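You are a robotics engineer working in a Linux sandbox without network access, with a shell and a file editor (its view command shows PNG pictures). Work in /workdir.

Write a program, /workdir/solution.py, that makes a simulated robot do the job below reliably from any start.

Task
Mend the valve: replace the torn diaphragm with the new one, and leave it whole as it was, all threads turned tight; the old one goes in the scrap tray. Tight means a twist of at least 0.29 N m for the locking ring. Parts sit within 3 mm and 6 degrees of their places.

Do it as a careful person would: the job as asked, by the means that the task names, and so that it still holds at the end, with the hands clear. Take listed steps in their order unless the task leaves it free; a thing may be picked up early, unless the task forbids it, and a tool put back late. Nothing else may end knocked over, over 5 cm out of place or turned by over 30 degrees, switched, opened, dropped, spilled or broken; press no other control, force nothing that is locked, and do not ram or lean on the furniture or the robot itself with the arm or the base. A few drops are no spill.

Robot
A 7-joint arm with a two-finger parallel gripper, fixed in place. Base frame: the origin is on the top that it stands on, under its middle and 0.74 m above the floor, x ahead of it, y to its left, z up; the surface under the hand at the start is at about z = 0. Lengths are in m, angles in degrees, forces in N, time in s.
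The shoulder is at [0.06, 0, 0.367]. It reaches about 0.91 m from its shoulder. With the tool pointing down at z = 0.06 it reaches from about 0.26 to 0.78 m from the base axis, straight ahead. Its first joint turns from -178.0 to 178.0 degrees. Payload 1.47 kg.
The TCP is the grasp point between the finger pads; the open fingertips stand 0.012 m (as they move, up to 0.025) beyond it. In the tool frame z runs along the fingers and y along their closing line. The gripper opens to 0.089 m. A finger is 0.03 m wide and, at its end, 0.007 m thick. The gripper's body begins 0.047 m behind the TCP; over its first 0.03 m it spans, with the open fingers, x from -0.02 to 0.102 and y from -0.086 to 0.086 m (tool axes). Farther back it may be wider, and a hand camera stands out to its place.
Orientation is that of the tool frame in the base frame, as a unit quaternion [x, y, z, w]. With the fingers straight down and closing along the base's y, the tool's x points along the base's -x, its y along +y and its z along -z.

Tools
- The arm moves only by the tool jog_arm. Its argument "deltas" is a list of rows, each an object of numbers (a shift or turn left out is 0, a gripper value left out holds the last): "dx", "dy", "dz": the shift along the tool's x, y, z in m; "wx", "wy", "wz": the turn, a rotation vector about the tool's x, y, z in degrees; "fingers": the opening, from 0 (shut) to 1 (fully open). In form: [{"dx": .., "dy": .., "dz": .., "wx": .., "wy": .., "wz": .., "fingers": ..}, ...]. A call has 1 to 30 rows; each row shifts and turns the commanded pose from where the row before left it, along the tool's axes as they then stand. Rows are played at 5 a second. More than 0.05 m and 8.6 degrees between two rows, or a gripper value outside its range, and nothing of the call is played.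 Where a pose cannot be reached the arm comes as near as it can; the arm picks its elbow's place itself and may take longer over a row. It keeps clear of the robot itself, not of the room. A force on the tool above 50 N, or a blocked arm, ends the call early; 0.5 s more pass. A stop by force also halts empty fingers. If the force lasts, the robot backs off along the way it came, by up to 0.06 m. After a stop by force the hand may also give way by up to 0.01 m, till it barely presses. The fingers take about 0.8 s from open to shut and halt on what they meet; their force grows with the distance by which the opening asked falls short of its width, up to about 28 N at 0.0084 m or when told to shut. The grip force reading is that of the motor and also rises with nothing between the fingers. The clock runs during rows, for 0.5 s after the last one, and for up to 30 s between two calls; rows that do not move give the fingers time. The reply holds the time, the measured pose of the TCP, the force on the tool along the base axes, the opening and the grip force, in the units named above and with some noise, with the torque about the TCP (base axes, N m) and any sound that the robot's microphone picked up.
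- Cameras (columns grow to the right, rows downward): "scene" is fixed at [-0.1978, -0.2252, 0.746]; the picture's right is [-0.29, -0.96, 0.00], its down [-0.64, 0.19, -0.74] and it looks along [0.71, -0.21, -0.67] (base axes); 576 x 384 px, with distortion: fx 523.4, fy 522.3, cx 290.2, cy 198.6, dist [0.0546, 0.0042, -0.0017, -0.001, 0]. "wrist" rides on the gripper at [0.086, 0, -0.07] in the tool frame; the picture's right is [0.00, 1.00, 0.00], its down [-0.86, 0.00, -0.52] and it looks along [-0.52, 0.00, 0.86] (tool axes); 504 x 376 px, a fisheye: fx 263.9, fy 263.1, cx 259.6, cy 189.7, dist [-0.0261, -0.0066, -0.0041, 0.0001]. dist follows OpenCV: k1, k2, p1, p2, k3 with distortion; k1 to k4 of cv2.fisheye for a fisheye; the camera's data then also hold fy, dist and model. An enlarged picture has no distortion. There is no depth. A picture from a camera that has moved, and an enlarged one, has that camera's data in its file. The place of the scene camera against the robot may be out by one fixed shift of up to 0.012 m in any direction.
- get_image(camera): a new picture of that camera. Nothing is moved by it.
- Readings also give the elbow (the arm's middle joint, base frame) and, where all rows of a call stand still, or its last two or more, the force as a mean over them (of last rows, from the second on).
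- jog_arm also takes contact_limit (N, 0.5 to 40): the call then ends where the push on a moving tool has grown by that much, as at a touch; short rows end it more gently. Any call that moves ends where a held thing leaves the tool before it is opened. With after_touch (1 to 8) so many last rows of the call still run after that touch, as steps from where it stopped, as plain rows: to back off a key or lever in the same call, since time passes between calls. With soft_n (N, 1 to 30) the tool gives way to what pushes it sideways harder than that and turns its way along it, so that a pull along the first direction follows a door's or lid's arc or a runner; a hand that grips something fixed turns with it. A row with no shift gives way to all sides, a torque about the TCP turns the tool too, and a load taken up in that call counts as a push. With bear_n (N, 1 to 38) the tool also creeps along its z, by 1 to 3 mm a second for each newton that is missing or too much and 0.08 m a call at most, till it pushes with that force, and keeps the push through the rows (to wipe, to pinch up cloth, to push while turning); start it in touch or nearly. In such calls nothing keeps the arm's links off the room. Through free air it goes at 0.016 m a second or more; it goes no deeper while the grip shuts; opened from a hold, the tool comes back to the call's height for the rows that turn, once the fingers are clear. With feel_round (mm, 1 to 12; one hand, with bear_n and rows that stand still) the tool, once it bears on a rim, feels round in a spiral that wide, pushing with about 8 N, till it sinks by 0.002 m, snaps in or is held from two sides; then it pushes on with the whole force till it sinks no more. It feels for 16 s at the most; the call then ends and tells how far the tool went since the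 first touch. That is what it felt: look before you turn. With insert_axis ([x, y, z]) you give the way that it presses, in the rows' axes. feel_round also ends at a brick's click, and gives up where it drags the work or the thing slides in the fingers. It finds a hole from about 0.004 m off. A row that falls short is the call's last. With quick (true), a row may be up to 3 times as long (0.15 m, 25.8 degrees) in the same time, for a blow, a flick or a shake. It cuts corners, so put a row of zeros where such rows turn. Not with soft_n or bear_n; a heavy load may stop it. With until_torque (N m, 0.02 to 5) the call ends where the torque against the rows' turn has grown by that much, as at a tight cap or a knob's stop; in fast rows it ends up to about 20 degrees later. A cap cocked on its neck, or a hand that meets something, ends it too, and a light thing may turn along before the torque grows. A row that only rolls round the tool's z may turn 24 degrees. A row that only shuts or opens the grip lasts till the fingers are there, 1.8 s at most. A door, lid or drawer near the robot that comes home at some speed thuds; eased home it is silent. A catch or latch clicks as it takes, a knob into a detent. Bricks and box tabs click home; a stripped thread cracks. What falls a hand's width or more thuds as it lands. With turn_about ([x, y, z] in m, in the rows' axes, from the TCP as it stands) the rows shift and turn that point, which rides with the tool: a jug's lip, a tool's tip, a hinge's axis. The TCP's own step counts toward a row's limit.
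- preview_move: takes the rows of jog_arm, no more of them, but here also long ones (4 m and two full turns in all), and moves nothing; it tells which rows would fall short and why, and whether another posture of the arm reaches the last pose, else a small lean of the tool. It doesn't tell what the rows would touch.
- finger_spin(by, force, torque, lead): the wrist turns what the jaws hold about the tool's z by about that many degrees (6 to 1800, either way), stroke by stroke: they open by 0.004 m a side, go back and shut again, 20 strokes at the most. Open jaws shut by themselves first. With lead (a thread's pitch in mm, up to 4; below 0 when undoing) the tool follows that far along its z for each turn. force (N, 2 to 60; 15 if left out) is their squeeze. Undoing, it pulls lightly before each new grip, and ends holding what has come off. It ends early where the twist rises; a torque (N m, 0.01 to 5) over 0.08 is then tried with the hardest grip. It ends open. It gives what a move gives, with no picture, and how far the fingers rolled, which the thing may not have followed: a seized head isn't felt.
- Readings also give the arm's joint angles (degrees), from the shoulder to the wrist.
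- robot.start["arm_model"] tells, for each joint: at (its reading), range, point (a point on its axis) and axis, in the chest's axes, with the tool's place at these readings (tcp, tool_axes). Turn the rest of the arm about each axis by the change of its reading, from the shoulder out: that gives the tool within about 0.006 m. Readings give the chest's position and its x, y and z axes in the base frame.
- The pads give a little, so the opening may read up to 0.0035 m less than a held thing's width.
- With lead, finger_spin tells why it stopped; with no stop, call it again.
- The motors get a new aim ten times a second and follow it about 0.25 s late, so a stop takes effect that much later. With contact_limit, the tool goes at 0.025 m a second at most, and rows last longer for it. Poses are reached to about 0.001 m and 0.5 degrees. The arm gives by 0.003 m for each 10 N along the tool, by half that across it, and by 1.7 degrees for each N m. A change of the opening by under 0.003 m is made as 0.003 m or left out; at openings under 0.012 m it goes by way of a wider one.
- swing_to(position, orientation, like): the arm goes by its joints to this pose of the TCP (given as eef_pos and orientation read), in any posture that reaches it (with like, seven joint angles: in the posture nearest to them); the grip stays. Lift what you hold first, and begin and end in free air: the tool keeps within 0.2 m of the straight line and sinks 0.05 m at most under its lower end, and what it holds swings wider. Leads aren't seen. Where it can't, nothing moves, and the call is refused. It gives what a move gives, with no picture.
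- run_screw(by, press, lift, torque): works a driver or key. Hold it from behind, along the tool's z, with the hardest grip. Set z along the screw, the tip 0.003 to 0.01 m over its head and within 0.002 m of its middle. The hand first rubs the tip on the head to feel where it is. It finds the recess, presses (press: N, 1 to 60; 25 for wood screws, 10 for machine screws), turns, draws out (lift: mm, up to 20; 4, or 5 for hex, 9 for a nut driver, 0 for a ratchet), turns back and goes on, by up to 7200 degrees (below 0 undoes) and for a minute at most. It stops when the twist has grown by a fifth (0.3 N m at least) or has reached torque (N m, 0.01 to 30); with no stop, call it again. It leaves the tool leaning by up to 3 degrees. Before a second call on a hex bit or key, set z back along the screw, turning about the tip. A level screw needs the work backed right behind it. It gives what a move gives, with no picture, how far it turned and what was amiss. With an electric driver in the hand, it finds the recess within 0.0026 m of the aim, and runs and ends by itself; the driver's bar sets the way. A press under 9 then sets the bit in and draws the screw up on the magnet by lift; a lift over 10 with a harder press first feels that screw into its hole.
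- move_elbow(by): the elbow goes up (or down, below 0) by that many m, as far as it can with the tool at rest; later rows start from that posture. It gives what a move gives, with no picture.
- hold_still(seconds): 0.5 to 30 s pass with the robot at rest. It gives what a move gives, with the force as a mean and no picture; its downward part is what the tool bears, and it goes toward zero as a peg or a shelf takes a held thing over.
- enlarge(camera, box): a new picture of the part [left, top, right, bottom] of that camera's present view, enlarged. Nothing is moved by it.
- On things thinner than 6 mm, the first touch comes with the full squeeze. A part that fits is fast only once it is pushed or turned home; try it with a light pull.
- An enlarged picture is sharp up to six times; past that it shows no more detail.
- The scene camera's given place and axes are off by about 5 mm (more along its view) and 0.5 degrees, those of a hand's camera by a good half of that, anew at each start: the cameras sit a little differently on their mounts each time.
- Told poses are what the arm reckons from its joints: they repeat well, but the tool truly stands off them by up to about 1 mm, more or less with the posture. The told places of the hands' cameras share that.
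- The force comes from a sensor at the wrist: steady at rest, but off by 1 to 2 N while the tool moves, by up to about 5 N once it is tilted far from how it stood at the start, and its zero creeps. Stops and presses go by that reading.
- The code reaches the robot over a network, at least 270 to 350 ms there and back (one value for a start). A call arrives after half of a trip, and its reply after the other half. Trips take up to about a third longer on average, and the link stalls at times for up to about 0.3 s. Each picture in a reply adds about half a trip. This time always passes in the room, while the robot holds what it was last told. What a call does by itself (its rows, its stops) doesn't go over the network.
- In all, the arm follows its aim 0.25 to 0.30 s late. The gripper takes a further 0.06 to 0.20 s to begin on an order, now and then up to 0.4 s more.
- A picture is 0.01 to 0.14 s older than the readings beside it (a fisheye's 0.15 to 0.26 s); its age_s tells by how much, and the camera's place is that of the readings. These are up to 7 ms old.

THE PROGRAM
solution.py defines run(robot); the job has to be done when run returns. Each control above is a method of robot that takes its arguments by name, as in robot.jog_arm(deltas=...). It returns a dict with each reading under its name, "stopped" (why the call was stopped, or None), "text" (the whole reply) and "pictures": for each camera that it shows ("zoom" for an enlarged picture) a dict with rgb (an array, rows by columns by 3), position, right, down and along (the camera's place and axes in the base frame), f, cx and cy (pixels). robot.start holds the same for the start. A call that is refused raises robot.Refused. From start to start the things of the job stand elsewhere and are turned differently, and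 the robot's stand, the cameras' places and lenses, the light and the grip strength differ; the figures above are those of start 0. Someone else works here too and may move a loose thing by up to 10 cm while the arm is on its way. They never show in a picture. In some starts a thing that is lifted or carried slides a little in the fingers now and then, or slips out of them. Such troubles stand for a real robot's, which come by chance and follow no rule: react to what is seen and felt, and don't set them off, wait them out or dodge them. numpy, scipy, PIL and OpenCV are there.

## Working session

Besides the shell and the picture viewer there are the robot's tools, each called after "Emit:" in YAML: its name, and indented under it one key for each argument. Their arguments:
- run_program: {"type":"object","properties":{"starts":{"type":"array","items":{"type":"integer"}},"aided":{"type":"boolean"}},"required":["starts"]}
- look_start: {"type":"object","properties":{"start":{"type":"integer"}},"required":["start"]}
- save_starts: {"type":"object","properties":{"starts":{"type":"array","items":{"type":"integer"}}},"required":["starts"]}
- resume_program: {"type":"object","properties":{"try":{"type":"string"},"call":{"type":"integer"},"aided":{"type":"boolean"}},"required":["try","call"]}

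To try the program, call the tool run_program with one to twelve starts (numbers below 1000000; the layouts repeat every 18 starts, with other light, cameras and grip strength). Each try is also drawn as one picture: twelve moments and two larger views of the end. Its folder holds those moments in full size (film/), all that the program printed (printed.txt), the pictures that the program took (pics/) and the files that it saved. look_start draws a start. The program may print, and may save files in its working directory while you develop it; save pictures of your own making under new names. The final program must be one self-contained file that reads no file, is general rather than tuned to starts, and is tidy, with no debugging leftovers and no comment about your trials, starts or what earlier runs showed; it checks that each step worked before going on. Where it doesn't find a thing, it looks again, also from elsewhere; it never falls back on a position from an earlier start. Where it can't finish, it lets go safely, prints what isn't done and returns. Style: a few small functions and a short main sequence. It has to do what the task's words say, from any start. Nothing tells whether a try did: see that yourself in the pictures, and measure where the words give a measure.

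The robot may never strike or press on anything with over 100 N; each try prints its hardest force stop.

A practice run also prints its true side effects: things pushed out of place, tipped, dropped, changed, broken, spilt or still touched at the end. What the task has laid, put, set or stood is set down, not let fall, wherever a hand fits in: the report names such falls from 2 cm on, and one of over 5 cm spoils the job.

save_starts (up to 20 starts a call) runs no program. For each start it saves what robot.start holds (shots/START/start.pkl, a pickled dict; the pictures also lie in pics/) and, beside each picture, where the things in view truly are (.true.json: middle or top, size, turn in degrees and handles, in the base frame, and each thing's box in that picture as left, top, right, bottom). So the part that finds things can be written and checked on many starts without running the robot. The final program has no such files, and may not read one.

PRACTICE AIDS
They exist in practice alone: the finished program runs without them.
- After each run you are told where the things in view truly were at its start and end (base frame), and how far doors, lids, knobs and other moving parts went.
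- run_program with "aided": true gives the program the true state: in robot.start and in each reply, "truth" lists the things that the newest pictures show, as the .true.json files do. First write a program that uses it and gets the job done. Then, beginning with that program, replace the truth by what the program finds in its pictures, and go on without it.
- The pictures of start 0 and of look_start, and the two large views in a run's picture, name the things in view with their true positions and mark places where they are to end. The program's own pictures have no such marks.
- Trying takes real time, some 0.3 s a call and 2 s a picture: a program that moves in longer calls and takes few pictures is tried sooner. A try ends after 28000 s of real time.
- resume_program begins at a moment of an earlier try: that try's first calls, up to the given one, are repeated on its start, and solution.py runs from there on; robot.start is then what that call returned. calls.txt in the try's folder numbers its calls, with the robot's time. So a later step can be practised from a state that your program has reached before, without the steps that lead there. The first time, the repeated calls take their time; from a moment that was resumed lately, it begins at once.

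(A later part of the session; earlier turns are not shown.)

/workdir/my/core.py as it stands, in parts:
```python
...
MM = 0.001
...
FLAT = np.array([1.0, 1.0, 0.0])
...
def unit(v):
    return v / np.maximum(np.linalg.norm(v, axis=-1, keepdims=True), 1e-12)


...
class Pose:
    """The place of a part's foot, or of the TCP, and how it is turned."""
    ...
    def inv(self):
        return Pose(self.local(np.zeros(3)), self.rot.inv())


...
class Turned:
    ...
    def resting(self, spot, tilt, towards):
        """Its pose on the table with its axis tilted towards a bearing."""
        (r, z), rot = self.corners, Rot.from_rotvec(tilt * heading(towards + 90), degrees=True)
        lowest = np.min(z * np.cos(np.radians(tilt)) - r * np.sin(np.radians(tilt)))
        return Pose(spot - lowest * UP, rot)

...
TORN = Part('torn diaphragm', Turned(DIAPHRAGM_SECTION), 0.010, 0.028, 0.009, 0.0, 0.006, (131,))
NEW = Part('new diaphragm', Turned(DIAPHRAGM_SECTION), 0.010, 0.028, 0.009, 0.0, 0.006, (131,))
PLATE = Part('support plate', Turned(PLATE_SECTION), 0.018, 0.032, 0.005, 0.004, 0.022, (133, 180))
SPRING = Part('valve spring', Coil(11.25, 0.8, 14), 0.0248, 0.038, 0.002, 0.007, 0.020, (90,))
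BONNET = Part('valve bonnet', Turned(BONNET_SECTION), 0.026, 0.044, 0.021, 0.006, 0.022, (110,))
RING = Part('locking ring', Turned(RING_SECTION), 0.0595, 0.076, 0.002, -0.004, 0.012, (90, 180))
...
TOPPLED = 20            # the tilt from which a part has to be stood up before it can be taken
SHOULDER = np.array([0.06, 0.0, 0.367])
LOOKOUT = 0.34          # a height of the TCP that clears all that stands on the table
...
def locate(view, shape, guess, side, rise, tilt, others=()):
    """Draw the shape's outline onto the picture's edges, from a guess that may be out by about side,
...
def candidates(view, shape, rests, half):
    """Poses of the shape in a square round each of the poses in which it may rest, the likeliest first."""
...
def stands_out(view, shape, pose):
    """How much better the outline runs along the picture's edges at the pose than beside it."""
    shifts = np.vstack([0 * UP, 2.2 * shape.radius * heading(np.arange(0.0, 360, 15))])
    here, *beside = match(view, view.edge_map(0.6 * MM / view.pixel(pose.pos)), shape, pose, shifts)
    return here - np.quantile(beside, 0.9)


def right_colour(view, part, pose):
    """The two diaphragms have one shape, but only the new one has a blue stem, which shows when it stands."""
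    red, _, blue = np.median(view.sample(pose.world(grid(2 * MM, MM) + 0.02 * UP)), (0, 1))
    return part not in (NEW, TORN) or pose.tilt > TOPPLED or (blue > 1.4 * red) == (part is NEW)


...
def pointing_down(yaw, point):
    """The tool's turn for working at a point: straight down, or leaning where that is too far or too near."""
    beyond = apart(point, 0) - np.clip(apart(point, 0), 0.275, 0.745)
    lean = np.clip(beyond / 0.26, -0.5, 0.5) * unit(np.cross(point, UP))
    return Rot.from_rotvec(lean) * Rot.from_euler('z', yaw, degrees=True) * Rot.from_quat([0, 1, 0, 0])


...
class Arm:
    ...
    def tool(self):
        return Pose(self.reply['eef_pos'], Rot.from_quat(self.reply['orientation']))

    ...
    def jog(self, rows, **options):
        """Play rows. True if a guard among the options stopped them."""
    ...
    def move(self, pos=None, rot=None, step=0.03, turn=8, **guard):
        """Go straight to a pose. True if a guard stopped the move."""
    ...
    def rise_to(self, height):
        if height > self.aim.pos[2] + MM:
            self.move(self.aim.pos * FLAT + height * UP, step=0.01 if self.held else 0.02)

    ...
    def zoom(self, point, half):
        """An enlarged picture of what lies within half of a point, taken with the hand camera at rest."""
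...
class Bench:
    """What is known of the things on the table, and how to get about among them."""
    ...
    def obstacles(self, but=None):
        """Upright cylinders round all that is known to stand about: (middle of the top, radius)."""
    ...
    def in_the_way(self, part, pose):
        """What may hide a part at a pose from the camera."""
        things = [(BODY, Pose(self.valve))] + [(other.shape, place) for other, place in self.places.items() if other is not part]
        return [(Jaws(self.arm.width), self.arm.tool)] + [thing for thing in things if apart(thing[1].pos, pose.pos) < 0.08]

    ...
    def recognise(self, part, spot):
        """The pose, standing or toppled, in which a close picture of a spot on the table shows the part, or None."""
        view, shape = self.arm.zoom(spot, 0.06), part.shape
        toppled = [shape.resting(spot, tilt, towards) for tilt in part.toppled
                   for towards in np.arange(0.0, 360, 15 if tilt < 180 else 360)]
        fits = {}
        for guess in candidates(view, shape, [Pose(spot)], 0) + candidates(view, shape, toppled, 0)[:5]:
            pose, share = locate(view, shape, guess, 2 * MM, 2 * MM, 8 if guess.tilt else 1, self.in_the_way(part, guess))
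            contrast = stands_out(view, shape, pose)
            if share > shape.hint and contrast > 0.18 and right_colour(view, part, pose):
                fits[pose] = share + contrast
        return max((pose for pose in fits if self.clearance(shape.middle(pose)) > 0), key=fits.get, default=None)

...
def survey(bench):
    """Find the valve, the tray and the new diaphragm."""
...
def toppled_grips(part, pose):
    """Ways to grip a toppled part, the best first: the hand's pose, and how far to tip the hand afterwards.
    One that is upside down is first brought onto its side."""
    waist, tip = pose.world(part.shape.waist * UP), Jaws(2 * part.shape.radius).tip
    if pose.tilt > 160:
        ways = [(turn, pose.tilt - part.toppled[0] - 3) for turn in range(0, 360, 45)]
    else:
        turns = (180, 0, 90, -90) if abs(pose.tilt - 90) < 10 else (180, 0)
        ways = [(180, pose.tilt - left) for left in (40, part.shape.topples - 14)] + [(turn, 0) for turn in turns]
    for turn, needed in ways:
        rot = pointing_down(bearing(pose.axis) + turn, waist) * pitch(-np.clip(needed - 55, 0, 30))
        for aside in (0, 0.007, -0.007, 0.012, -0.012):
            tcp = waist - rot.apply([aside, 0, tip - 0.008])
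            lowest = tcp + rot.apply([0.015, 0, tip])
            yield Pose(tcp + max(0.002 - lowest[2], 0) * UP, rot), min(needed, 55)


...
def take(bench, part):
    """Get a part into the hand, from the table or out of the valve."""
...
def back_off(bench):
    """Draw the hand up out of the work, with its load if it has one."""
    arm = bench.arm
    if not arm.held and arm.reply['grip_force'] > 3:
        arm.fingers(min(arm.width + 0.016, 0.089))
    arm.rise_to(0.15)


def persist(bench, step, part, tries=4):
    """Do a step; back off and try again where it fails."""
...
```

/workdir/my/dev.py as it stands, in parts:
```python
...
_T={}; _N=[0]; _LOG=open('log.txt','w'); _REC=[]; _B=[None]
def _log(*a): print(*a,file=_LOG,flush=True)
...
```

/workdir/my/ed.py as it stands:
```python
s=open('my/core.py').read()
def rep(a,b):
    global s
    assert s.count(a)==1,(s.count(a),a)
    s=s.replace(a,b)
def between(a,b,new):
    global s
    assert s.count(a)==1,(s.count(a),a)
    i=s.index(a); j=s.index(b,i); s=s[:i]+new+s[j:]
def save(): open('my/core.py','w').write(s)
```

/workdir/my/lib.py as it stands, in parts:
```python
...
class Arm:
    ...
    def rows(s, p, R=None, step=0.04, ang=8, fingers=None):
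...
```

View /workdir/my/t.png

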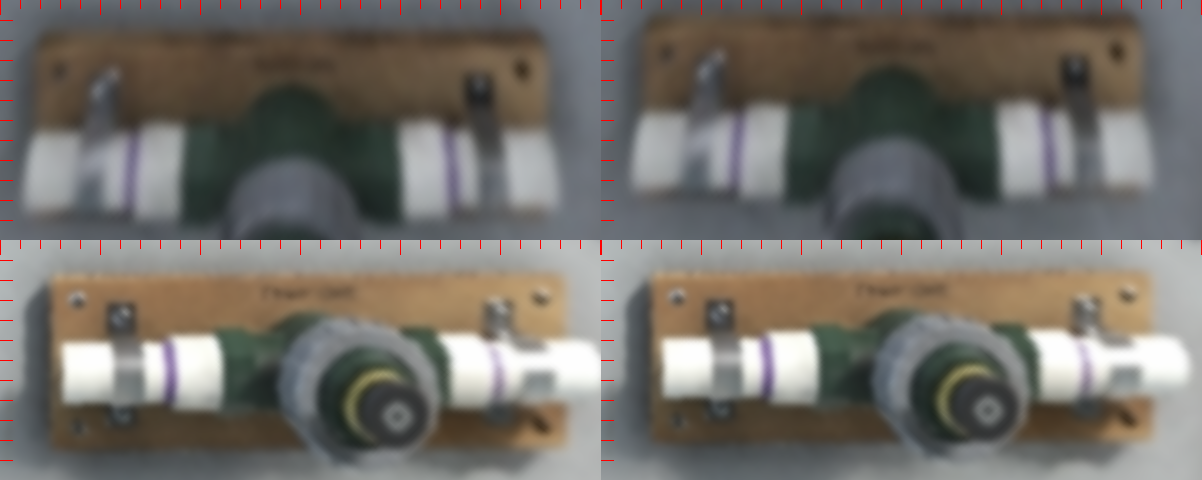

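```bash
cd /workdir; cp my/core.py my/core_v3.py; python3 - <<'E'
exec(open('my/ed.py').read())
rep('''        """The pose, standing or toppled, in which a close picture of a spot on the table shows the part, or None."""
        view, shape = self.arm.zoom(spot, 0.06), part.shape
        toppled = [shape.resting(spot, tilt, towards) for tilt in part.toppled
                   for towards in np.arange(0.0, 360, 15 if tilt < 180 else 360)]
        fits = {}
        for guess in candidates(view, shape, [Pose(spot)], 0) + candidates(view, shape, toppled, 0)[:5]:
            pose, share = locate(view, shape, guess, 2 * MM, 2 * MM, 8 if guess.tilt else 1, self.in_the_way(part, guess))
            contrast = stands_out(view, shape, pose)
            if share > shape.hint and contrast > 0.18 and right_colour(view, part, pose):
                fits[pose] = share + contrast
''','''        """The pose in which a close picture of a spot on the table shows the part, or None."""
        view, shape, fits = self.arm.zoom(spot, 0.06), part.shape, {}
        for tilts, handicap in (((0,), 0), (part.toppled, 0), (LEANING, 0.1)):
            rests = [shape.resting(spot, tilt, towards) for tilt in tilts
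                     for towards in np.arange(0.0, 360, 15 if tilt % 180 else 360)]
            for guess in candidates(view, shape, rests, 0)[:5]:
                others = self.in_the_way(part, guess)
                pose, share = locate(view, shape, guess, 2 * MM, 2 * MM, 8 if guess.tilt else 1, others)
                contrast = stands_out(view, shape, pose)
                if share > shape.hint and contrast > 0.18 and right_colour(view, part, pose):
                    fits[pose] = share + contrast - handicap
''')
rep('''SHOULDER = ''','''LEANING = (10, 25, 45, 110, 160)    # tilts at which to look for a part that has fallen against something
SHOULDER = ''')
rep("rot), min(needed, 55)","rot), np.clip(needed, 0, 55)")
save()
E
cat > my/drops.py <<'E'
NDROPS=12
def _run(robot):
    bench=Bench(robot); arm=bench.arm; survey(bench)
    for p in (RING,BONNET,SPRING,PLATE): persist(bench,park,p)
    persist(bench,scrap,TORN)
    rg=np.random.default_rng(int(abs(bench.valve[0])*1e7)); parts=[SPRING,PLATE,NEW,SPRING,PLATE,BONNET,RING]; bad=set()
    for i in range(NDROPS):
        p=parts[i%len(parts)]
        if p in bad: continue
        try:
            take(bench,p); rot=pointing_down(bench.yaw,bench.valve); top=max(t[2] for t,_ in bench.obstacles())
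            arm.rise_to(max(top,0.088)+0.015+bench.in_hand.pos[2]); arm.move(rot=rot)
            way=(bench.valve-arm.aim.pos)*FLAT; L=np.linalg.norm(way); d=rg.uniform(0.03,max(L-0.03,0.05)); n=max(1,int(np.ceil((L-d)/0.03)))
            st=rot.inv().apply(unit(way)*(L-d)/n); rows=[dict(dx=st[0],dy=st[1],dz=st[2]) for _ in range(n)]
            rows[max(0,n-2)]['fingers']=min(1,(p.width+0.012)/0.089); rows+=[{},{'fingers':0}]
            _log('INJECT',p.name,'dist',round(d,3),'call',_N[0])
            try: arm.jog(rows)
            except Trouble: pass
            arm.aim=Pose(arm.tool.pos,rot); back_off(bench)
            persist(bench,park,p,tries=3); _log('RESULT ok',p.name,_N[0])
        except Trouble as t:
            _log('RESULT FAIL',p.name,_N[0],t,_T[p.name]['centre'],_T[p.name]['tilt'],'valve',bench.valve.round(3)); bad.add(p); back_off(bench)
            if arm.held: break
E
cat my/build.sh; my/build.sh "$(cat my/drops.py)"; python3 -c "import solution"
```

```text
#!/bin/bash
# usage: my/build.sh 'extra python'
cd /workdir; cat my/core.py my/dev.py > solution.py; echo "$1" >> solution.py; python3 -c "import solution"; rm -f log.txt
```

Emit:
run_program:
  starts: [147,148,149,150,151,152]
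  aided: true

```text
start 147: the program ran to its end; ended at 1991 s after 1218 calls; force stops 0; side effects: none; picture: runs/030_start147/film.png
truly, at the start (base frame, m): new diaphragm middle [0.319, -0.234, 0.011], turned -110.0 degrees; valve bonnet middle [0.375, -0.163, 0.093], turned -45.0 degrees; locking ring middle [0.375, -0.163, 0.074], turned -45.0 degrees; valve scrap top [0.487, -0.381, 0.004], turned -160.0 degrees; scrap tray middle [0.487, -0.381, 0.012], turned -160.0 degrees
truly, at the end (base frame, m): new diaphragm middle [0.329, -0.312, 0.011], turned -118.0 degrees; support plate middle [0.45, -0.376, 0.011], turned -71.0 degrees; valve spring middle [0.478, -0.524, 0.007], turned -123.0 degrees; valve bonnet middle [0.224, -0.268, 0.021], turned -87.0 degrees; locking ring middle [0.299, -0.403, 0.012], turned 25.0 degrees; torn diaphragm middle [0.492, -0.381, 0.015], turned -45.0 degrees; valve scrap top [0.49, -0.384, 0.004], turned -160.0 degrees; scrap tray middle [0.49, -0.384, 0.012], turned -160.0 degrees
Trying again, as the fingers cannot get round the support plate.
Trying again, as the fingers cannot get round the support plate.

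start 148: the program ran to its end; ended at 2773 s after 1762 calls; force stops 0; side effects: none; picture: runs/030_start148/film.png
truly, at the start (base frame, m): new diaphragm middle [0.499, -0.553, 0.011], turned -130.0 degrees; valve bonnet middle [0.481, -0.269, 0.093], turned -45.0 degrees; locking ring middle [0.481, -0.269, 0.074], turned -45.0 degrees; valve scrap top [0.693, -0.41, 0.004], turned -45.0 degrees; leaflet middle [0.703, -0.122, 0.133], turned -47.0 degrees
truly, at the end (base frame, m): new diaphragm middle [0.227, -0.269, 0.011], turned -131.0 degrees; support plate middle [0.377, -0.344, 0.007], turned -24.0 degrees; valve spring middle [0.471, -0.374, 0.007], turned 76.0 degrees; valve bonnet middle [0.437, -0.495, 0.021], turned -148.0 degrees; locking ring middle [0.268, -0.235, 0.012], turned 73.0 degrees; torn diaphragm middle [0.671, -0.4, 0.015], turned -45.0 degrees; valve scrap top [0.693, -0.41, 0.004], turned -45.0 degrees; scrap tray middle [0.693, -0.41, 0.012], turned -45.0 degrees; leaflet middle [0.729, -0.108, 0.133], turned -31.0 degrees
Trying again, as the arm was stopped: stopped in row 1: the held thing left the tool; the commanded pose is now the measured one.
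Trying again, as the arm was stopped: stopped in row 7: the held thing left the tool; the commanded pose is now the measured one.
Trying again, as the locking ring cannot be found.
Trying again, as the locking ring cannot be found.
Trying again, as the fingers cannot get round the toppled valve spring.
Trying again, as the valve spring cannot be found.

start 149: the program ran to its end; ended at 2443 s after 1473 calls; force stops 0; side effects: none; picture: runs/030_start149/film.png
truly, at the start (base frame, m): new diaphragm middle [0.54, -0.448, 0.011], turned -155.0 degrees; valve bonnet middle [0.481, -0.269, 0.093], turned -45.0 degrees; locking ring middle [0.481, -0.269, 0.074], turned -45.0 degrees; valve scrap top [0.693, -0.41, 0.004], turned -45.0 degrees
truly, at the end (base frame, m): new diaphragm middle [0.361, -0.315, 0.011], turned -78.0 degrees; support plate middle [0.316, -0.389, 0.007], turned -68.0 degrees; valve spring middle [0.406, -0.39, 0.007], turned 4.0 degrees; valve bonnet middle [0.466, -0.51, 0.021], turned -59.0 degrees; locking ring middle [0.24, -0.269, 0.012], turned 59.0 degrees; torn diaphragm middle [0.669, -0.401, 0.015], turned -46.0 degrees; valve scrap top [0.693, -0.41, 0.004], turned -45.0 degrees; scrap tray middle [0.693, -0.41, 0.012], turned -45.0 degrees
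Trying again, as the arm was stopped: stopped in row 13: the held thing left the tool; the commanded pose is now the measured one.

start 150: the program ran to its end; ended at 2146 s after 1216 calls; force stops 0; side effects: none; picture: runs/030_start150/film.png
truly, at the start (base frame, m): new diaphragm middle [0.442, -0.396, 0.011], turned 119.0 degrees; valve bonnet middle [0.445, -0.233, 0.093], turned -45.0 degrees; locking ring middle [0.445, -0.233, 0.074], turned -45.0 degrees; valve scrap top [0.601, -0.361, 0.004], turned 143.0 degrees; leaflet middle [0.617, -0.043, 0.133], turned -32.0 degrees
truly, at the end (base frame, m): new diaphragm middle [0.296, -0.263, 0.011], turned 116.0 degrees; support plate middle [0.515, -0.396, 0.007], turned -115.0 degrees; valve spring middle [0.493, -0.366, 0.007], turned 147.0 degrees; valve bonnet middle [0.311, -0.354, 0.021], turned -81.0 degrees; locking ring middle [0.373, -0.264, 0.012], turned 91.0 degrees; torn diaphragm middle [0.6, -0.361, 0.015], turned -45.0 degrees; valve scrap top [0.599, -0.363, 0.004], turned 143.0 degrees; scrap tray middle [0.599, -0.363, 0.012], turned 143.0 degrees; leaflet middle [0.619, -0.034, 0.133], turned -33.0 degrees
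Trying again, as the valve spring slipped out of the fingers.
Trying again, as the fingers cannot get round the toppled support plate.
Trying again, as the fingers cannot get round the toppled support plate.
Trying again, as the locking ring cannot be found.
Trying again, as the locking ring cannot be found.
Trying again, as the fingers cannot get round the toppled valve spring.
Trying again, as the fingers cannot get round the toppled valve spring.

start 151: the program ran to its end; ended at 2829 s after 1675 calls; force stops 0; side effects: none; picture: runs/030_start151/film.png
truly, at the start (base frame, m): new diaphragm middle [0.52, -0.428, 0.011], turned -96.0 degrees; valve bonnet middle [0.41, -0.198, 0.093], turned -45.0 degrees; locking ring middle [0.41, -0.198, 0.074], turned -45.0 degrees; valve scrap top [0.622, -0.34, 0.004], turned -45.0 degrees; scrap tray middle [0.622, -0.34, 0.012], turned -45.0 degrees; leaflet middle [0.477, 0.023, 0.133], turned -35.0 degrees
truly, at the end (base frame, m): new diaphragm middle [0.383, -0.247, 0.02], turned -92.0 degrees; support plate middle [0.425, -0.307, 0.011], turned 84.0 degrees; valve spring middle [0.318, -0.289, 0.007], turned -78.0 degrees; valve bonnet middle [0.326, -0.5, 0.019], turned -174.0 degrees; locking ring middle [0.353, -0.446, 0.012], turned -157.0 degrees; torn diaphragm middle [0.625, -0.338, 0.015], turned -45.0 degrees; valve scrap top [0.623, -0.34, 0.004], turned -45.0 degrees; scrap tray middle [0.623, -0.34, 0.012], turned -45.0 degrees; leaflet middle [0.477, 0.023, 0.133], turned -35.0 degrees
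Trying again, as there is no room on the table.
Trying again, as the valve bonnet cannot be found.
Trying again, as the locking ring cannot be found.
Trying again, as the locking ring cannot be found.
Trying again, as the fingers cannot get round the toppled support plate.
Trying again, as the support plate cannot be found.
Trying again, as the new diaphragm cannot be found.
Trying again, as the new diaphragm cannot be found.

start 152: the program ran to its end; ended at 3505 s after 2049 calls; force stops 0; side effects: none; picture: runs/030_start152/film.png
truly, at the start (base frame, m): new diaphragm middle [0.533, -0.365, 0.011], turned 47.0 degrees; valve bonnet middle [0.41, -0.198, 0.093], turned -45.0 degrees; locking ring middle [0.41, -0.198, 0.074], turned -45.0 degrees; valve scrap top [0.361, -0.303, 0.004], turned -58.0 degrees; leaflet middle [0.588, -0.07, 0.133], turned -49.0 degrees; scrap tray middle [0.361, -0.303, 0.012], turned -58.0 degrees
truly, at the end (base frame, m): new diaphragm middle [0.298, -0.319, 0.035], turned -146.0 degrees; support plate middle [0.445, -0.358, 0.007], turned -106.0 degrees; valve spring middle [0.346, -0.217, 0.007], turned -44.0 degrees; valve bonnet middle [0.464, -0.32, 0.027], turned 141.0 degrees; locking ring middle [0.396, -0.439, 0.012], turned 66.0 degrees; torn diaphragm middle [0.358, -0.304, 0.015], turned -45.0 degrees; valve scrap top [0.35, -0.31, 0.004], turned -57.0 degrees; leaflet middle [0.588, -0.07, 0.133], turned -49.0 degrees; scrap tray middle [0.35, -0.31, 0.012], turned -57.0 degrees
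Trying again, as the support plate cannot be got at.
Trying again, as the fingers cannot get round the toppled valve spring.
Trying again, as the valve spring cannot be found.
Trying again, as the support plate cannot be found.
Trying again, as the support plate cannot be found.
Trying again, as the valve bonnet cannot be found.
Trying again, as the valve bonnet cannot be found.
Trying again, as the new diaphragm cannot be found.
Trying again, as the new diaphragm cannot be found.
```

```bash
cd /workdir; for d in runs/030*; do echo "== $d"; grep -E "INJECT|RESULT|FOUND|STANDUP|TROUBLE" $d/log.txt | grep -v slipped | awk '/^INJECT/{buf=$0; n=0; next} /^RESULT ok/{print "ok  " substr(buf,8,200); buf=""; next} /^RESULT FAIL/{print "FAIL " buf; print "     " $0; buf=""; next} {n++; s=$0; sub(/(valve|support|new|locking) [a-z]+ /,"",s); sub(/\[[^]]*\] /,"",s); sub(/bearing -?[0-9]+ /,"",s); if(n<=5) buf=buf " | " s}' | cut -c1-420; done
```

```text
== runs/030_start147
ok  valve spring dist 0.199 call 260 | FOUND 283 tilt 0 err [0.3 1.0 -0.7] true [0.329, -0.361, 0.007] 0
ok  support plate dist 0.139 call 330 | FOUND 345 tilt 0 err [0.4 1.2 0.3] true [0.434, -0.327, 0.007] 0
ok  new diaphragm dist 0.056 call 395 | FOUND 406 tilt 0 err [0.4 0.2 -0.3] true [0.305, -0.249, 0.011] 0
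ok  valve spring dist 0.153 call 462 | FOUND 473 tilt 91 err [1.9 1.9 -0.6] true [0.402, -0.418, 0.012] 90 | STANDUP 473 | FOUND 497 tilt 91 err [0.6 0.6 -0.2] true [0.361, -0.51, 0.012] 90 | STANDUP 497 
FAIL INJECT support plate dist 0.188 call 596 | FOUND 615 tilt 0 err [0.1 2.0 -0.9] true [0.447, -0.374, 0.011] 0 | TROUBLE 669 the fingers cannot get round the support plate | TROUBLE 726 the fingers cannot get round the support plate | TROUBLE 784 the fingers cannot get round the support plate
     RESULT FAIL support plate 784 the fingers cannot get round the support plate [0.45, -0.376, 0.011] 0 valve [ 0.375 -0.162  0.066]
ok  valve bonnet dist 0.132 call 803 | FOUND 822 tilt 0 err [0.2 0.4 -0.1] true [0.212, -0.295, 0.021] 0
ok  locking ring dist 0.152 call 892 | FOUND 907 tilt 0 err [0.3 1.5 0.2] true [0.351, -0.377, 0.012] 0
ok  valve spring dist 0.268 call 961 | FOUND 976 tilt 0 err [0.7 1.9 -0.6] true [0.402, -0.465, 0.007] 0
ok  new diaphragm dist 0.13 call 1027 | FOUND 1046 tilt 131 err [0.0 1.1 -1.2] true [0.346, -0.279, 0.011] 131 | STANDUP 1046 | FOUND 1070 tilt 0 err [1.1 0.7 0.3] true [0.357, -0.508, 0.011] 0
ok  valve spring dist 0.114 call 1114 | FOUND 1133 tilt 92 err [0.4 0.5 -0.3] true [0.396, -0.297, 0.012] 90 | STANDUP 1133 | FOUND 1157 tilt 92 err [-0.1 2.3 -0.6] true [0.358, -0.508, 0.012] 90 | STANDU
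== runs/030_start148
ok  valve spring dist 0.093 call 232 | FOUND 255 tilt 87 err [1.6 2.3 -0.4] true [0.509, -0.463, 0.012] 90 | STANDUP 255 | TROUBLE 267 the arm was stopped: stopped in row 1: the held thing left the tool; 
ok  support plate dist 0.151 call 335 | FOUND 346 tilt 134 err [0.2 0.4 1.4] true [0.336, -0.342, 0.011] 134 | STANDUP 346 | FOUND 374 tilt 0 err [1.0 -0.0 0.7] true [0.365, -0.442, 0.007] 0
ok  new diaphragm dist 0.109 call 431 | FOUND 450 tilt 0 err [0.3 0.9 0.3] true [0.486, -0.406, 0.011] 0
ok  valve spring dist 0.084 call 486 | FOUND 501 tilt 0 err [0.3 0.2 -0.9] true [0.422, -0.291, 0.007] 180
ok  support plate dist 0.158 call 607 | FOUND 626 tilt 180 err [22.8 -1.7 -102.8] true [0.3, -0.359, 0.111] 0 | STANDUP 626 | FOUND 650 tilt 134 err [1.6 -0.1 1.3] true [0.372, -0.338, 0.011] 134 | STANDU
ok  valve bonnet dist 0.093 call 730 | FOUND 740 tilt 110 err [0.8 0.6 -0.1] true [0.489, -0.374, 0.019] 110 | STANDUP 740 | TROUBLE 748 the arm was stopped: stopped in row 7: the held thing left the tool
FAIL INJECT locking ring dist 0.082 call 813 | TROUBLE 875 the cannot be found | NOTFOUND 875  true 180 | TROUBLE 932 the cannot be found | NOTFOUND 932  true 180 | TROUBLE 1012 the cannot be found
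     RESULT FAIL locking ring 1012 the locking ring cannot be found [0.268, -0.235, 0.012] 180 valve [ 0.481 -0.268  0.066]
ok  valve spring dist 0.293 call 1040 | FOUND 1055 tilt 0 err [-4.5 97.5 -103.8] true [0.149, -0.313, 0.11] 180
ok  support plate dist 0.063 call 1105 | FOUND 1116 tilt 0 err [0.3 0.0 0.9] true [0.409, -0.314, 0.007] 0
ok  new diaphragm dist 0.162 call 1179 | FOUND 1198 tilt 0 err [0.4 0.0 0.3] true [0.354, -0.401, 0.011] 0
FAIL INJECT valve spring dist 0.086 call 1258 | FOUND 1398 tilt 88 err [199.4 346.5 4.7] true [0.471, -0.374, 0.007] 0 | STANDUP 1398 | TROUBLE 1403 the fingers cannot get round the toppled valve spring | TROUBLE 1535 the cannot be found | NOTFOUND 1535  true 0
     RESULT FAIL valve spring 1703 the valve spring cannot be found [0.471, -0.374, 0.007] 0 valve [ 0.481 -0.268  0.066]
ok  support plate dist 0.033 call 1724 | FOUND 1735 tilt 0 err [-0.3 0.4 0.8] true [0.413, -0.34, 0.007] 0
== runs/030_start149
ok  valve spring dist 0.064 call 269 | FOUND 280 tilt 89 err [-0.6 0.7 -0.4] true [0.407, -0.335, 0.012] 90 | STANDUP 280 | FOUND 316 tilt 0 err [0.1 -0.1 -0.9] true [0.406, -0.377, 0.007] 0
ok  support plate dist 0.061 call 378 | FOUND 397 tilt 180 err [72.6 49.9 -102.1] true [0.317, -0.344, 0.11] 0 | STANDUP 397 | FOUND 421 tilt 134 err [-0.2 0.0 0.5] true [0.37, -0.484, 0.011] 134 | STANDU
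ok  new diaphragm dist 0.105 call 542 | FOUND 557 tilt 0 err [-0.0 0.9 -0.1] true [0.504, -0.425, 0.011] 0
ok  valve spring dist 0.039 call 612 | FOUND 627 tilt 10 err [-1.7 -0.6 1.2] true [0.418, -0.403, 0.007] 0
ok  support plate dist 0.088 call 686 | FOUND 703 tilt 175 err [44.0 -24.9 -102.5] true [0.346, -0.315, 0.11] 0 | STANDUP 703 | TROUBLE 715 the arm was stopped: stopped in row 13: the held thing left the 
ok  valve bonnet dist 0.123 call 856 | FOUND 875 tilt 0 err [-0.2 -0.8 -1.1] true [0.497, -0.402, 0.021] 0
ok  locking ring dist 0.102 call 927 | FOUND 938 tilt 0 err [-0.5 1.0 -0.4] true [0.327, -0.286, 0.012] 0
ok  valve spring dist 0.048 call 1007 | FOUND 1030 tilt 0 err [71.0 28.9 -103.0] true [0.407, -0.389, 0.109] 0
ok  support plate dist 0.095 call 1087 | FOUND 1102 tilt 0 err [-0.8 0.4 0.5] true [0.377, -0.321, 0.007] 0
ok  new diaphragm dist 0.101 call 1161 | FOUND 1184 tilt 131 err [-0.3 1.3 -0.8] true [0.352, -0.356, 0.011] 131 | FOUND 1238 tilt 131 err [0.3 1.1 -0.9] true [0.352, -0.356, 0.011] 131 | STANDUP 1238 | F
ok  valve spring dist 0.078 call 1340 | FOUND 1363 tilt 10 err [-2.3 -0.5 1.4] true [0.413, -0.4, 0.007] 0
ok  support plate dist 0.064 call 1420 | FOUND 1443 tilt 0 err [-0.4 1.2 0.3] true [0.4, -0.308, 0.007] 0
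== runs/030_start150
ok  valve spring dist 0.136 call 268 | FOUND 283 tilt 0 err [-0.6 -0.0 -0.8] true [0.411, -0.383, 0.007] 0
ok  support plate dist 0.13 call 333 | FOUND 344 tilt 0 err [-0.5 -0.2 0.4] true [0.48, -0.409, 0.007] 0
ok  new diaphragm dist 0.111 call 392 | FOUND 403 tilt 132 err [-0.8 0.2 -0.6] true [0.464, -0.37, 0.011] 132 | STANDUP 403 | FOUND 427 tilt 0 err [-1.2 0.4 0.4] true [0.405, -0.374, 0.011] 0
ok  valve spring dist 0.153 call 460 | FOUND 471 tilt 0 err [-0.3 0.9 -0.8] true [0.431, -0.511, 0.007] 0
FAIL INJECT support plate dist 0.144 call 520 | FOUND 531 tilt 135 err [-0.8 -0.5 0.4] true [0.505, -0.383, 0.011] 135 | STANDUP 531 | TROUBLE 537 the fingers cannot get round the toppled support plate | FOUND 549 tilt 135 err [-0.7 -0.3 0.7] true [0.505, -0.383, 0.011] 135 | STANDUP 549
     RESULT FAIL support plate 576 the fingers cannot get round the toppled support plate [0.505, -0.383, 0.011] 135 valve [ 0.445 -0.233  0.066]
ok  valve bonnet dist 0.076 call 596 | FOUND 607 tilt 0 err [-0.5 -0.2 -0.4] true [0.44, -0.328, 0.021] 0
FAIL INJECT locking ring dist 0.098 call 658 | TROUBLE 731 the cannot be found | NOTFOUND 731  true 180 | TROUBLE 830 the cannot be found | NOTFOUND 830  true 180 | TROUBLE 897 the cannot be found
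     RESULT FAIL locking ring 897 the locking ring cannot be found [0.374, -0.265, 0.012] 180 valve [ 0.445 -0.233  0.066]
FAIL INJECT valve spring dist 0.05 call 941 | FOUND 954 tilt 159 err [-0.2 -1.7 -2.6] true [0.495, -0.368, 0.012] 30 | STANDUP 954 | TROUBLE 960 the fingers cannot get round the toppled valve spring | FOUND 1060 tilt 89 err [66.5 393.0 4.8] true [0.493, -0.366, 0.007] 0 | STANDUP 1060
     RESULT FAIL valve spring 1153 the fingers cannot get round the toppled valve spring [0.493, -0.366, 0.007] 0 valve [ 0.445 -0.233  0.066]
ok  new diaphragm dist 0.076 call 1170 | FOUND 1189 tilt 0 err [-0.6 0.7 0.3] true [0.401, -0.336, 0.011] 0
== runs/030_start151
ok  valve spring dist 0.084 call 236 | FOUND 247 tilt 0 err [-26.5 75.0 -104.8] true [0.349, -0.316, 0.111] 0
ok  support plate dist 0.043 call 294 | FOUND 313 tilt 0 err [-51.5 226.3 0.4] true [0.454, -0.513, 0.007] 0
ok  new diaphragm dist 0.042 call 357 | FOUND 368 tilt 0 err [-98.0 33.2 -0.3] true [0.52, -0.428, 0.011] 0
ok  valve spring dist 0.095 call 415 | FOUND 434 tilt 90 err [0.3 -1.0 -0.1] true [0.375, -0.3, 0.012] 90 | STANDUP 434 | FOUND 458 tilt 0 err [-0.3 -0.5 -1.0] true [0.229, -0.444, 0.007] 0
ok  support plate dist 0.046 call 497 | FOUND 508 tilt 0 err [0.3 -0.4 0.3] true [0.408, -0.296, 0.007] 0
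FAIL INJECT valve bonnet dist 0.089 call 555 | FOUND 590 tilt 110 err [-0.1 -0.3 -0.9] true [0.456, -0.333, 0.019] 110 | STANDUP 590 | FOUND 614 tilt 110 err [-0.4 0.2 0.2] true [0.216, -0.413, 0.018] 109 | STANDUP 614 | FOUND 642 tilt 110 err [-0.1 0.3 -0.7] true [0.326, -0.5, 0.019] 110
     RESULT FAIL valve bonnet 752 the valve bonnet cannot be found [0.326, -0.5, 0.019] 110 valve [ 0.41  -0.198  0.066]
FAIL INJECT locking ring dist 0.138 call 767 | TROUBLE 827 the cannot be found | NOTFOUND 827  true 0 | TROUBLE 892 the cannot be found | NOTFOUND 892  true 0 | TROUBLE 967 the cannot be found
     RESULT FAIL locking ring 967 the locking ring cannot be found [0.394, -0.437, 0.115] 0 valve [ 0.41  -0.198  0.066]
ok  valve spring dist 0.051 call 992 | FOUND 1003 tilt 90 err [-51.4 60.4 4.8] true [0.35, -0.319, 0.007] 0 | STANDUP 1003 | FOUND 1027 tilt 0 err [0.5 0.1 -0.8] true [0.393, -0.405, 0.007] 0
FAIL INJECT support plate dist 0.033 call 1080 | FOUND 1091 tilt 134 err [-0.3 -0.6 1.3] true [0.425, -0.307, 0.011] 134 | STANDUP 1091 | TROUBLE 1097 the fingers cannot get round the toppled support plate | TROUBLE 1180 the cannot be found | NOTFOUND 1180  true 134
     RESULT FAIL support plate 1273 the support plate cannot be found [0.425, -0.307, 0.011] 134 valve [ 0.41  -0.198  0.066]
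FAIL INJECT new diaphragm dist 0.056 call 1293 | TROUBLE 1400 the cannot be found | NOTFOUND 1400  true 32 | TROUBLE 1497 the cannot be found | NOTFOUND 1497  true 32 | TROUBLE 1605 the cannot be found
     RESULT FAIL new diaphragm 1605 the new diaphragm cannot be found [0.383, -0.247, 0.02] 32 valve [ 0.41  -0.198  0.066]
ok  valve spring dist 0.047 call 1627 | FOUND 1642 tilt 0 err [-0.8 0.1 -0.9] true [0.343, -0.257, 0.007] 0
== runs/030_start152
ok  valve spring dist 0.17 call 245 | FOUND 262 tilt 0 err [-0.5 0.8 -1.1] true [0.244, -0.269, 0.007] 0
ok  support plate dist 0.263 call 314 | FOUND 325 tilt 174 err [-0.5 0.8 -0.0] true [0.395, -0.491, 0.007] 180 | FOUND 368 tilt 175 err [-0.3 0.7 0.1] true [0.395, -0.491, 0.007] 180 | STANDUP 368 | FOUND
ok  new diaphragm dist 0.165 call 544 | FOUND 574 tilt 132 err [-1.0 0.5 -0.3] true [0.472, -0.367, 0.011] 132 | FOUND 618 tilt 131 err [-1.0 0.2 -0.2] true [0.472, -0.367, 0.011] 132 | STANDUP 618 | FOUN
FAIL INJECT valve spring dist 0.037 call 713 | FOUND 728 tilt 24 err [-1.1 0.8 3.6] true [0.346, -0.217, 0.007] 0 | STANDUP 728 | TROUBLE 734 the fingers cannot get round the toppled valve spring | TROUBLE 916 the cannot be found | NOTFOUND 916  true 0
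     RESULT FAIL valve spring 1021 the valve spring cannot be found [0.346, -0.217, 0.007] 0 valve [ 0.41  -0.198  0.066]
FAIL INJECT support plate dist 0.164 call 1047 | TROUBLE 1161 the cannot be found | NOTFOUND 1161  true 0 | TROUBLE 1248 the cannot be found | NOTFOUND 1248  true 0 | TROUBLE 1335 the cannot be found
     RESULT FAIL support plate 1335 the support plate cannot be found [0.445, -0.358, 0.007] 0 valve [ 0.41  -0.198  0.066]
FAIL INJECT valve bonnet dist 0.043 call 1357 | TROUBLE 1459 the cannot be found | NOTFOUND 1459  true 87 | TROUBLE 1584 the cannot be found | NOTFOUND 1584  true 87 | TROUBLE 1675 the cannot be found
     RESULT FAIL valve bonnet 1675 the valve bonnet cannot be found [0.464, -0.32, 0.027] 87 valve [ 0.41  -0.198  0.066]
ok  locking ring dist 0.298 call 1699 | FOUND 1712 tilt 0 err [-0.0 0.2 -0.2] true [0.404, -0.518, 0.012] 0
FAIL INJECT new diaphragm dist 0.116 call 1759 | TROUBLE 1847 the cannot be found | NOTFOUND 1847  true 0 | TROUBLE 1928 the cannot be found | NOTFOUND 1928  true 0 | TROUBLE 2049 the cannot be found
     RESULT FAIL new diaphragm 2049 the new diaphragm cannot be found [0.298, -0.319, 0.035] 0 valve [ 0.41  -0.198  0.066]
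```

```bash
cd /workdir; sec(){ awk -v a="$2" -v b="$3" '{if(match($0,/#[0-9]+/)){n=substr($0,RSTART+1,RLENGTH-1)+0}} n>=a&&n<=b{print}' runs/$1/log.txt; }; declare -f sec > my/sec.sh; sec 030_start147 616 640 | cut -c1-150; echo; sec 030_start150 532 538 | cut -c1-150; echo; sec 030_start151 591 642 | grep -v -E "SEE|stands" | cut -c1-130; cat my/t13.py
```

```text
   #616 t1008.6 1  p[469.4 -449.0 339.9] w31.9 F[-0.1, -0.3, -0.1] M0.01  
   #617 t1010.1 3  p[447.2 -372.1 339.6] w31.9 F[-0.3, -0.1, 0.3] M0.0  
   #618 t1016.5 14 contact_limit=5 p[447.5 -372.2 199.8] w31.9 F[-0.4, -0.4, -0.2] M0.0  
   #619 t1023.3 15 contact_limit=5 p[447.1 -372.3 54.5] w31.9 F[-0.3, -0.4, -0.1] M0.0  
   #620 t1024.6 zoom seconds=0.5 p[447.0 -372.4 54.7] w31.9 F[-0.3, -0.3, -0.1] M0.0  
  SEE #621 support plate reach_round<take share 0.81 at [446.9 -372.7 3.6] tilt 0.2 dguess [-0.3 -0.8 0.5] err [-0.2 1.2 -0.4] ttilt 0
   #622 t1026.2 1  p[447.0 -372.4 54.7] w31.9 F[-0.3, -0.3, -0.1] M0.0  
   #623 t1027.9 6 contact_limit=3 p[446.9 -372.8 48.3] w31.9 F[-0.3, -0.2, 1.3] M0.0 STOP 
   #624 t1029.0 1  p[446.3 -372.9 54.6] w31.9 F[-0.3, -0.4, -0.2] M-0.01  
   #625 t1030.1 1  p[446.7 -373.1 54.9] w31.9 F[-0.2, -0.4, -0.1] M0.0  
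   #626 t1031.4 zoom seconds=0.5 p[446.7 -373.1 54.8] w31.9 F[-0.3, -0.5, -0.2] M-0.01  
   #628 t1033.2 zoom seconds=0.5 p[446.7 -373.1 54.8] w31.9 F[-0.2, -0.4, -0.1] M0.0  
   #630 t1035.1 zoom seconds=0.5 p[446.7 -373.1 54.9] w31.9 F[-0.3, -0.4, -0.2] M0.01  
  SEE #631 support plate reach_round<take share 0.81 at [447.5 -373.3 3.9] tilt 0.2 dguess [0.6 -0.6 0.2] err [0.5 0.7 -0.1] ttilt 0
   #632 t1036.7 1  p[447.8 -373.1 54.9] w31.9 F[-0.2, -0.3, -0.3] M-0.01  
   #633 t1037.8 1  p[447.4 -373.3 55.9] w31.9 F[-0.1, -0.4, -0.1] M0.0  
   #634 t1039.4 6 contact_limit=3 p[448.3 -373.7 48.1] w31.9 F[-0.1, -0.4, 0.3] M0.0 STOP 
   #635 t1040.5 1  p[447.3 -373.1 55.7] w31.9 F[-0.3, -0.5, -0.1] M-0.01  
   #636 t1041.6 1  p[446.5 -373.1 55.6] w31.9 F[-0.6, -0.7, -0.1] M-0.01  
   #637 t1043.0 zoom seconds=0.5 p[446.6 -373.1 55.7] w31.9 F[-0.4, -0.7, -0.1] M-0.01  
  SEE #638 support plate reach_round<take share 0.82 at [447.2 -373.6 3.9] tilt 0.1 dguess [-0.3 -0.2 0.0] err [0.2 0.4 -0.1] ttilt 0
   #639 t1044.6 1  p[446.6 -373.1 55.7] w31.9 F[-0.4, -0.7, -0.1] M0.0  
   #640 t1045.7 1  p[446.6 -374.1 55.8] w31.9 F[-0.4, -0.5, -0.1] M0.0  

   #532 t920.1 1  p[560.0 -383.7 339.8] w54.7 F[-0.2, 0.0, 0.3] M-0.02  
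   #533 t923.6 13  p[504.2 -382.4 340.6] w54.7 F[0.1, 0.2, 0.6] M-0.01  
   #534 t930.0 14 contact_limit=5 p[504.5 -382.9 200.2] w54.7 F[-0.1, -0.4, 0.7] M-0.01  
   #535 t931.7 2 contact_limit=5 p[504.3 -383.4 179.6] w54.7 F[-0.7, -0.2, 0.1] M-0.01  
   #536 t933.0 2  p[504.7 -383.4 180.5] w54.7 F[-0.2, -0.1, 0.0] M-0.02  
   #537 t939.5 15 contact_limit=5 p[504.4 -383.4 48.5] w54.7 F[-0.2, -0.6, 0.6] M-0.04 STOP 
TROUBLE 537 the fingers cannot get round the toppled support plate
   #538 t940.6 1  p[504.6 -383.5 48.8] w54.7 F[-0.2, -0.5, 0.5] M-0.04  

   #591 t1012.2 1  p[506.7 -272.6 339.7] w66.3 F[0.1, -1.0, -0.6] M0.01  
   #592 t1015.7 13  p[480.4 -349.8 339.7] w66.3 F[0.0, -0.9, -0.8] M0.01  
   #593 t1022.1 14 contact_limit=5 p[479.5 -350.2 199.8] w66.3 F[0.0, -0.9, -0.6] M0.02  
   #594 t1023.9 2 contact_limit=5 p[479.1 -349.9 179.5] w66.3 F[0.0, -1.1, -0.6] M0.01  
   #595 t1024.9 1  p[479.2 -350.1 179.9] w66.3 F[-0.1, -1.0, -0.6] M0.01  
   #596 t1031.5 15 contact_limit=5 p[478.5 -349.9 39.2] w66.3 F[0.0, -1.0, -0.5] M0.01  
   #597 t1033.7 1  p[478.3 -349.8 39.3] w49.5 F[-0.2, -1.0, -0.5] M0.02  
   #598 t1035.9 7  p[479.3 -350.0 159.6] w49.5 F[-0.1, -1.1, -1.4] M0.01  
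      MOVED valve bonnet [455.0 -334.0 -2.5]->[456.0 -334.0 118.5] tilt 109
   #599 t1037.1 1  p[479.5 -350.0 160.1] w49.5 F[-0.1, -1.0, -1.3] M0.0  
   #600 t1039.7 9  p[229.1 -437.1 160.6] w49.5 F[-0.2, -1.0, -1.5] M0.01  
      MOVED valve bonnet [457.0 -333.0 118.5]->[216.0 -412.0 119.5] tilt 110
   #601 t1041.2 3  p[229.7 -438.3 80.9] w49.5 F[0.0, -1.8, -1.0] M0.01  
      MOVED valve bonnet [216.0 -412.0 119.5]->[217.0 -413.0 39.5] tilt 109
   #602 t1045.3 22 contact_limit=4 p[229.6 -438.1 39.0] w49.5 F[0.0, -1.3, -0.5] M0.01 STOP 
      MOVED valve bonnet [217.0 -413.0 39.5]->[217.0 -413.0 -2.5] tilt 109
   #603 t1046.7 1  p[228.6 -437.8 39.0] w66.3 F[-0.1, -1.0, -0.7] M0.01  
   #604 t1049.0 7  p[229.3 -437.4 160.3] w66.3 F[0.0, -1.2, -0.8] M0.01  
   #605 t1050.0 1  p[229.2 -437.6 160.3] w66.3 F[0.1, -1.2, -0.8] M0.01  
SEARCH valve bonnet 605
   #606 t1052.8 9  p[230.1 -437.5 340.8] w66.3 F[-0.1, -1.1, -0.8] M0.01  
   #607 t1055.4 9  p[230.9 -437.8 340.2] w66.3 F[0.1, -1.2, -0.8] M0.01  
   #608 t1056.7 zoom seconds=0.5 p[231.0 -437.7 340.2] w66.3 F[0.1, -1.2, -0.7] M0.01  
   #610 t1058.8 zoom seconds=0.5 p[231.0 -437.7 340.2] w66.3 F[0.1, -1.2, -0.7] M0.02  
  RECOG valve bonnet 611 [222.2 -420.0 0.0] true -> tilt 110 err [-0.3 0.0 -0.1]
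   #612 t1063.6 3  p[173.0 -369.0 340.2] w66.3 F[0.2, -1.3, -0.7] M0.01  
   #613 t1065.0 zoom seconds=0.5 p[173.1 -369.2 340.1] w66.3 F[0.1, -1.1, -0.9] M0.02  
  RECOG valve bonnet 614 [215.7 -413.0 0.0] true -> tilt 110 err [-0.4 0.2 0.2]
FOUND valve bonnet 614 [224.3 -430.0 25.1] tilt 110 bearing 117 err [-0.4 0.2 0.2] true [0.216, -0.413, 0.018] 109
STANDUP valve bonnet 614
   #615 t1069.6 1  p[173.1 -369.2 340.1] w66.3 F[0.0, -1.3, -0.9] M0.01  
   #616 t1072.3 9  p[223.6 -427.8 340.9] w66.3 F[0.0, -0.8, -0.6] M0.01  
   #617 t1078.8 14 contact_limit=5 p[223.0 -427.1 200.3] w66.3 F[-0.1, -1.0, -0.6] M0.01  
   #618 t1080.4 2 contact_limit=5 p[223.2 -427.5 180.0] w66.3 F[0.0, -1.1, -0.5] M0.02  
   #619 t1081.5 1  p[223.3 -427.4 180.3] w66.3 F[0.1, -0.8, -0.6] M0.02  
   #620 t1088.0 15 contact_limit=5 p[223.1 -427.4 39.4] w66.3 F[0.1, -1.2, -0.5] M0.02  
   #621 t1090.2 1  p[222.9 -427.3 39.4] w49.5 F[-0.2, -1.3, -0.5] M0.02  
   #622 t1092.5 7  p[222.8 -426.7 160.6] w49.5 F[-0.1, -1.0, -1.4] M0.0  
      MOVED valve bonnet [215.0 -413.0 -2.5]->[216.0 -412.0 118.5] tilt 109
   #623 t1093.5 1  p[223.0 -427.1 160.2] w49.5 F[-0.2, -1.0, -1.4] M0.01  
   #624 t1095.4 5  p[335.4 -512.7 159.8] w49.5 F[0.0, -1.0, -1.4] M0.02  
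      MOVED valve bonnet [216.0 -413.0 118.5]->[327.0 -499.0 118.5] tilt 109
   #625 t1096.8 3  p[335.0 -513.6 80.2] w49.5 F[-0.1, -1.3, -1.1] M0.01  
      MOVED valve bonnet [327.0 -499.0 118.5]->[326.0 -500.0 38.5] tilt 110
   #626 t1100.9 22 contact_limit=4 p[334.8 -513.3 39.3] w49.5 F[-0.2, -1.1, -0.5] M0.01 STOP 
      MOVED valve bonnet [326.0 -500.0 38.5]->[326.0 -500.0 -2.5] tilt 109
   #627 t1102.1 1  p[334.9 -513.3 39.3] w66.3 F[0.1, -1.0, -0.7] M0.01  
   #628 t1104.5 7  p[334.5 -512.4 159.8] w66.3 F[-0.3, -0.8, -0.9] M0.0  
   #629 t1105.5 1  p[334.8 -512.7 160.1] w66.3 F[-0.3, -1.1, -0.9] M0.01  
SEARCH valve bonnet 629
   #630 t1108.2 9  p[335.4 -512.5 339.8] w66.3 F[-0.1, -1.0, -1.5] M0.01  
   #631 t1111.1 10  p[335.3 -513.0 339.8] w66.3 F[-0.6, -1.3, -0.7] M0.03  
   #632 t1112.5 zoom seconds=0.5 p[335.5 -512.6 339.4] w66.3 F[-0.1, -1.1, -0.6] M0.01  
   #634 t1114.3 zoom seconds=0.5 p[335.5 -512.6 339.4] w66.3 F[0.0, -1.0, -0.7] M0.01  
   #636 t1116.1 zoom seconds=0.5 p[335.5 -512.6 339.4] w66.3 F[0.1, -1.0, -0.6] M0.01  
   #638 t1118.2 zoom seconds=0.5 p[335.6 -512.6 339.4] w66.3 F[0.0, -0.9, -0.7] M0.01  
  RECOG valve bonnet 639 [333.2 -507.0 0.0] true -> tilt 110 err [-0.2 0.0 -0.3]
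   #640 t1123.0 3  p[344.2 -587.2 340.0] w66.3 F[0.0, -1.1, -0.8] M0.01  
   #641 t1124.4 zoom seconds=0.5 p[343.9 -587.0 340.2] w66.3 F[0.0, -1.0, -0.6] M0.01  
  RECOG valve bonnet 642 [325.8 -500.0 0.0] true -> tilt 110 err [-0.1 0.3 -0.7]
FOUND valve bonnet 642 [336.2 -516.0 25.3] tilt 110 bearing 122 err [-0.1 0.3 -0.7] true [0.326, -0.5, 0.019] 110
STANDUP valve bonnet 642
TROUBLE 642 there is no room on the table
SEARCH valve bonnet 642
from rep import *
# close pictures in which the true part shows, with the best fit that the program made
ims=[]
for a in sys.argv[2:]:
    d,name,lim=a.split(':'); R=records('runs/'+d); best={}
    for r in R:
        if name in r['name'] and r['who'][0] in('recognise','search') and r['truth'] and apart(P(r['pose']).pos,np.array(r['truth']['centre']))<0.05:
            if r['n'] not in best or r['share']>best[r['n']]['share']: best[r['n']]=r
    print(d,[(n,round(r['share'],2),round(P(r['pose']).tilt)) for n,r in best.items()])
    for n,r in list(best.items())[:int(lim)]:
        v=view_of(r); im=overlay(v,rshape(r),P(r['pose']),others_of(r),'',1.5); u=(v.project(np.array(r['truth']['centre']))*1.5).astype(int); u=np.clip(u,130,np.array(im.shape[1::-1])-130)
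        im=im[u[1]-130:u[1]+130,u[0]-130:u[0]+130].copy(); cv2.putText(im,f"{d[4:]} {n} {r['share']:.2f}",(3,14),0,0.5,(0,255,255),1); ims.append(im)
montage(ims,int(sys.argv[1]))
```

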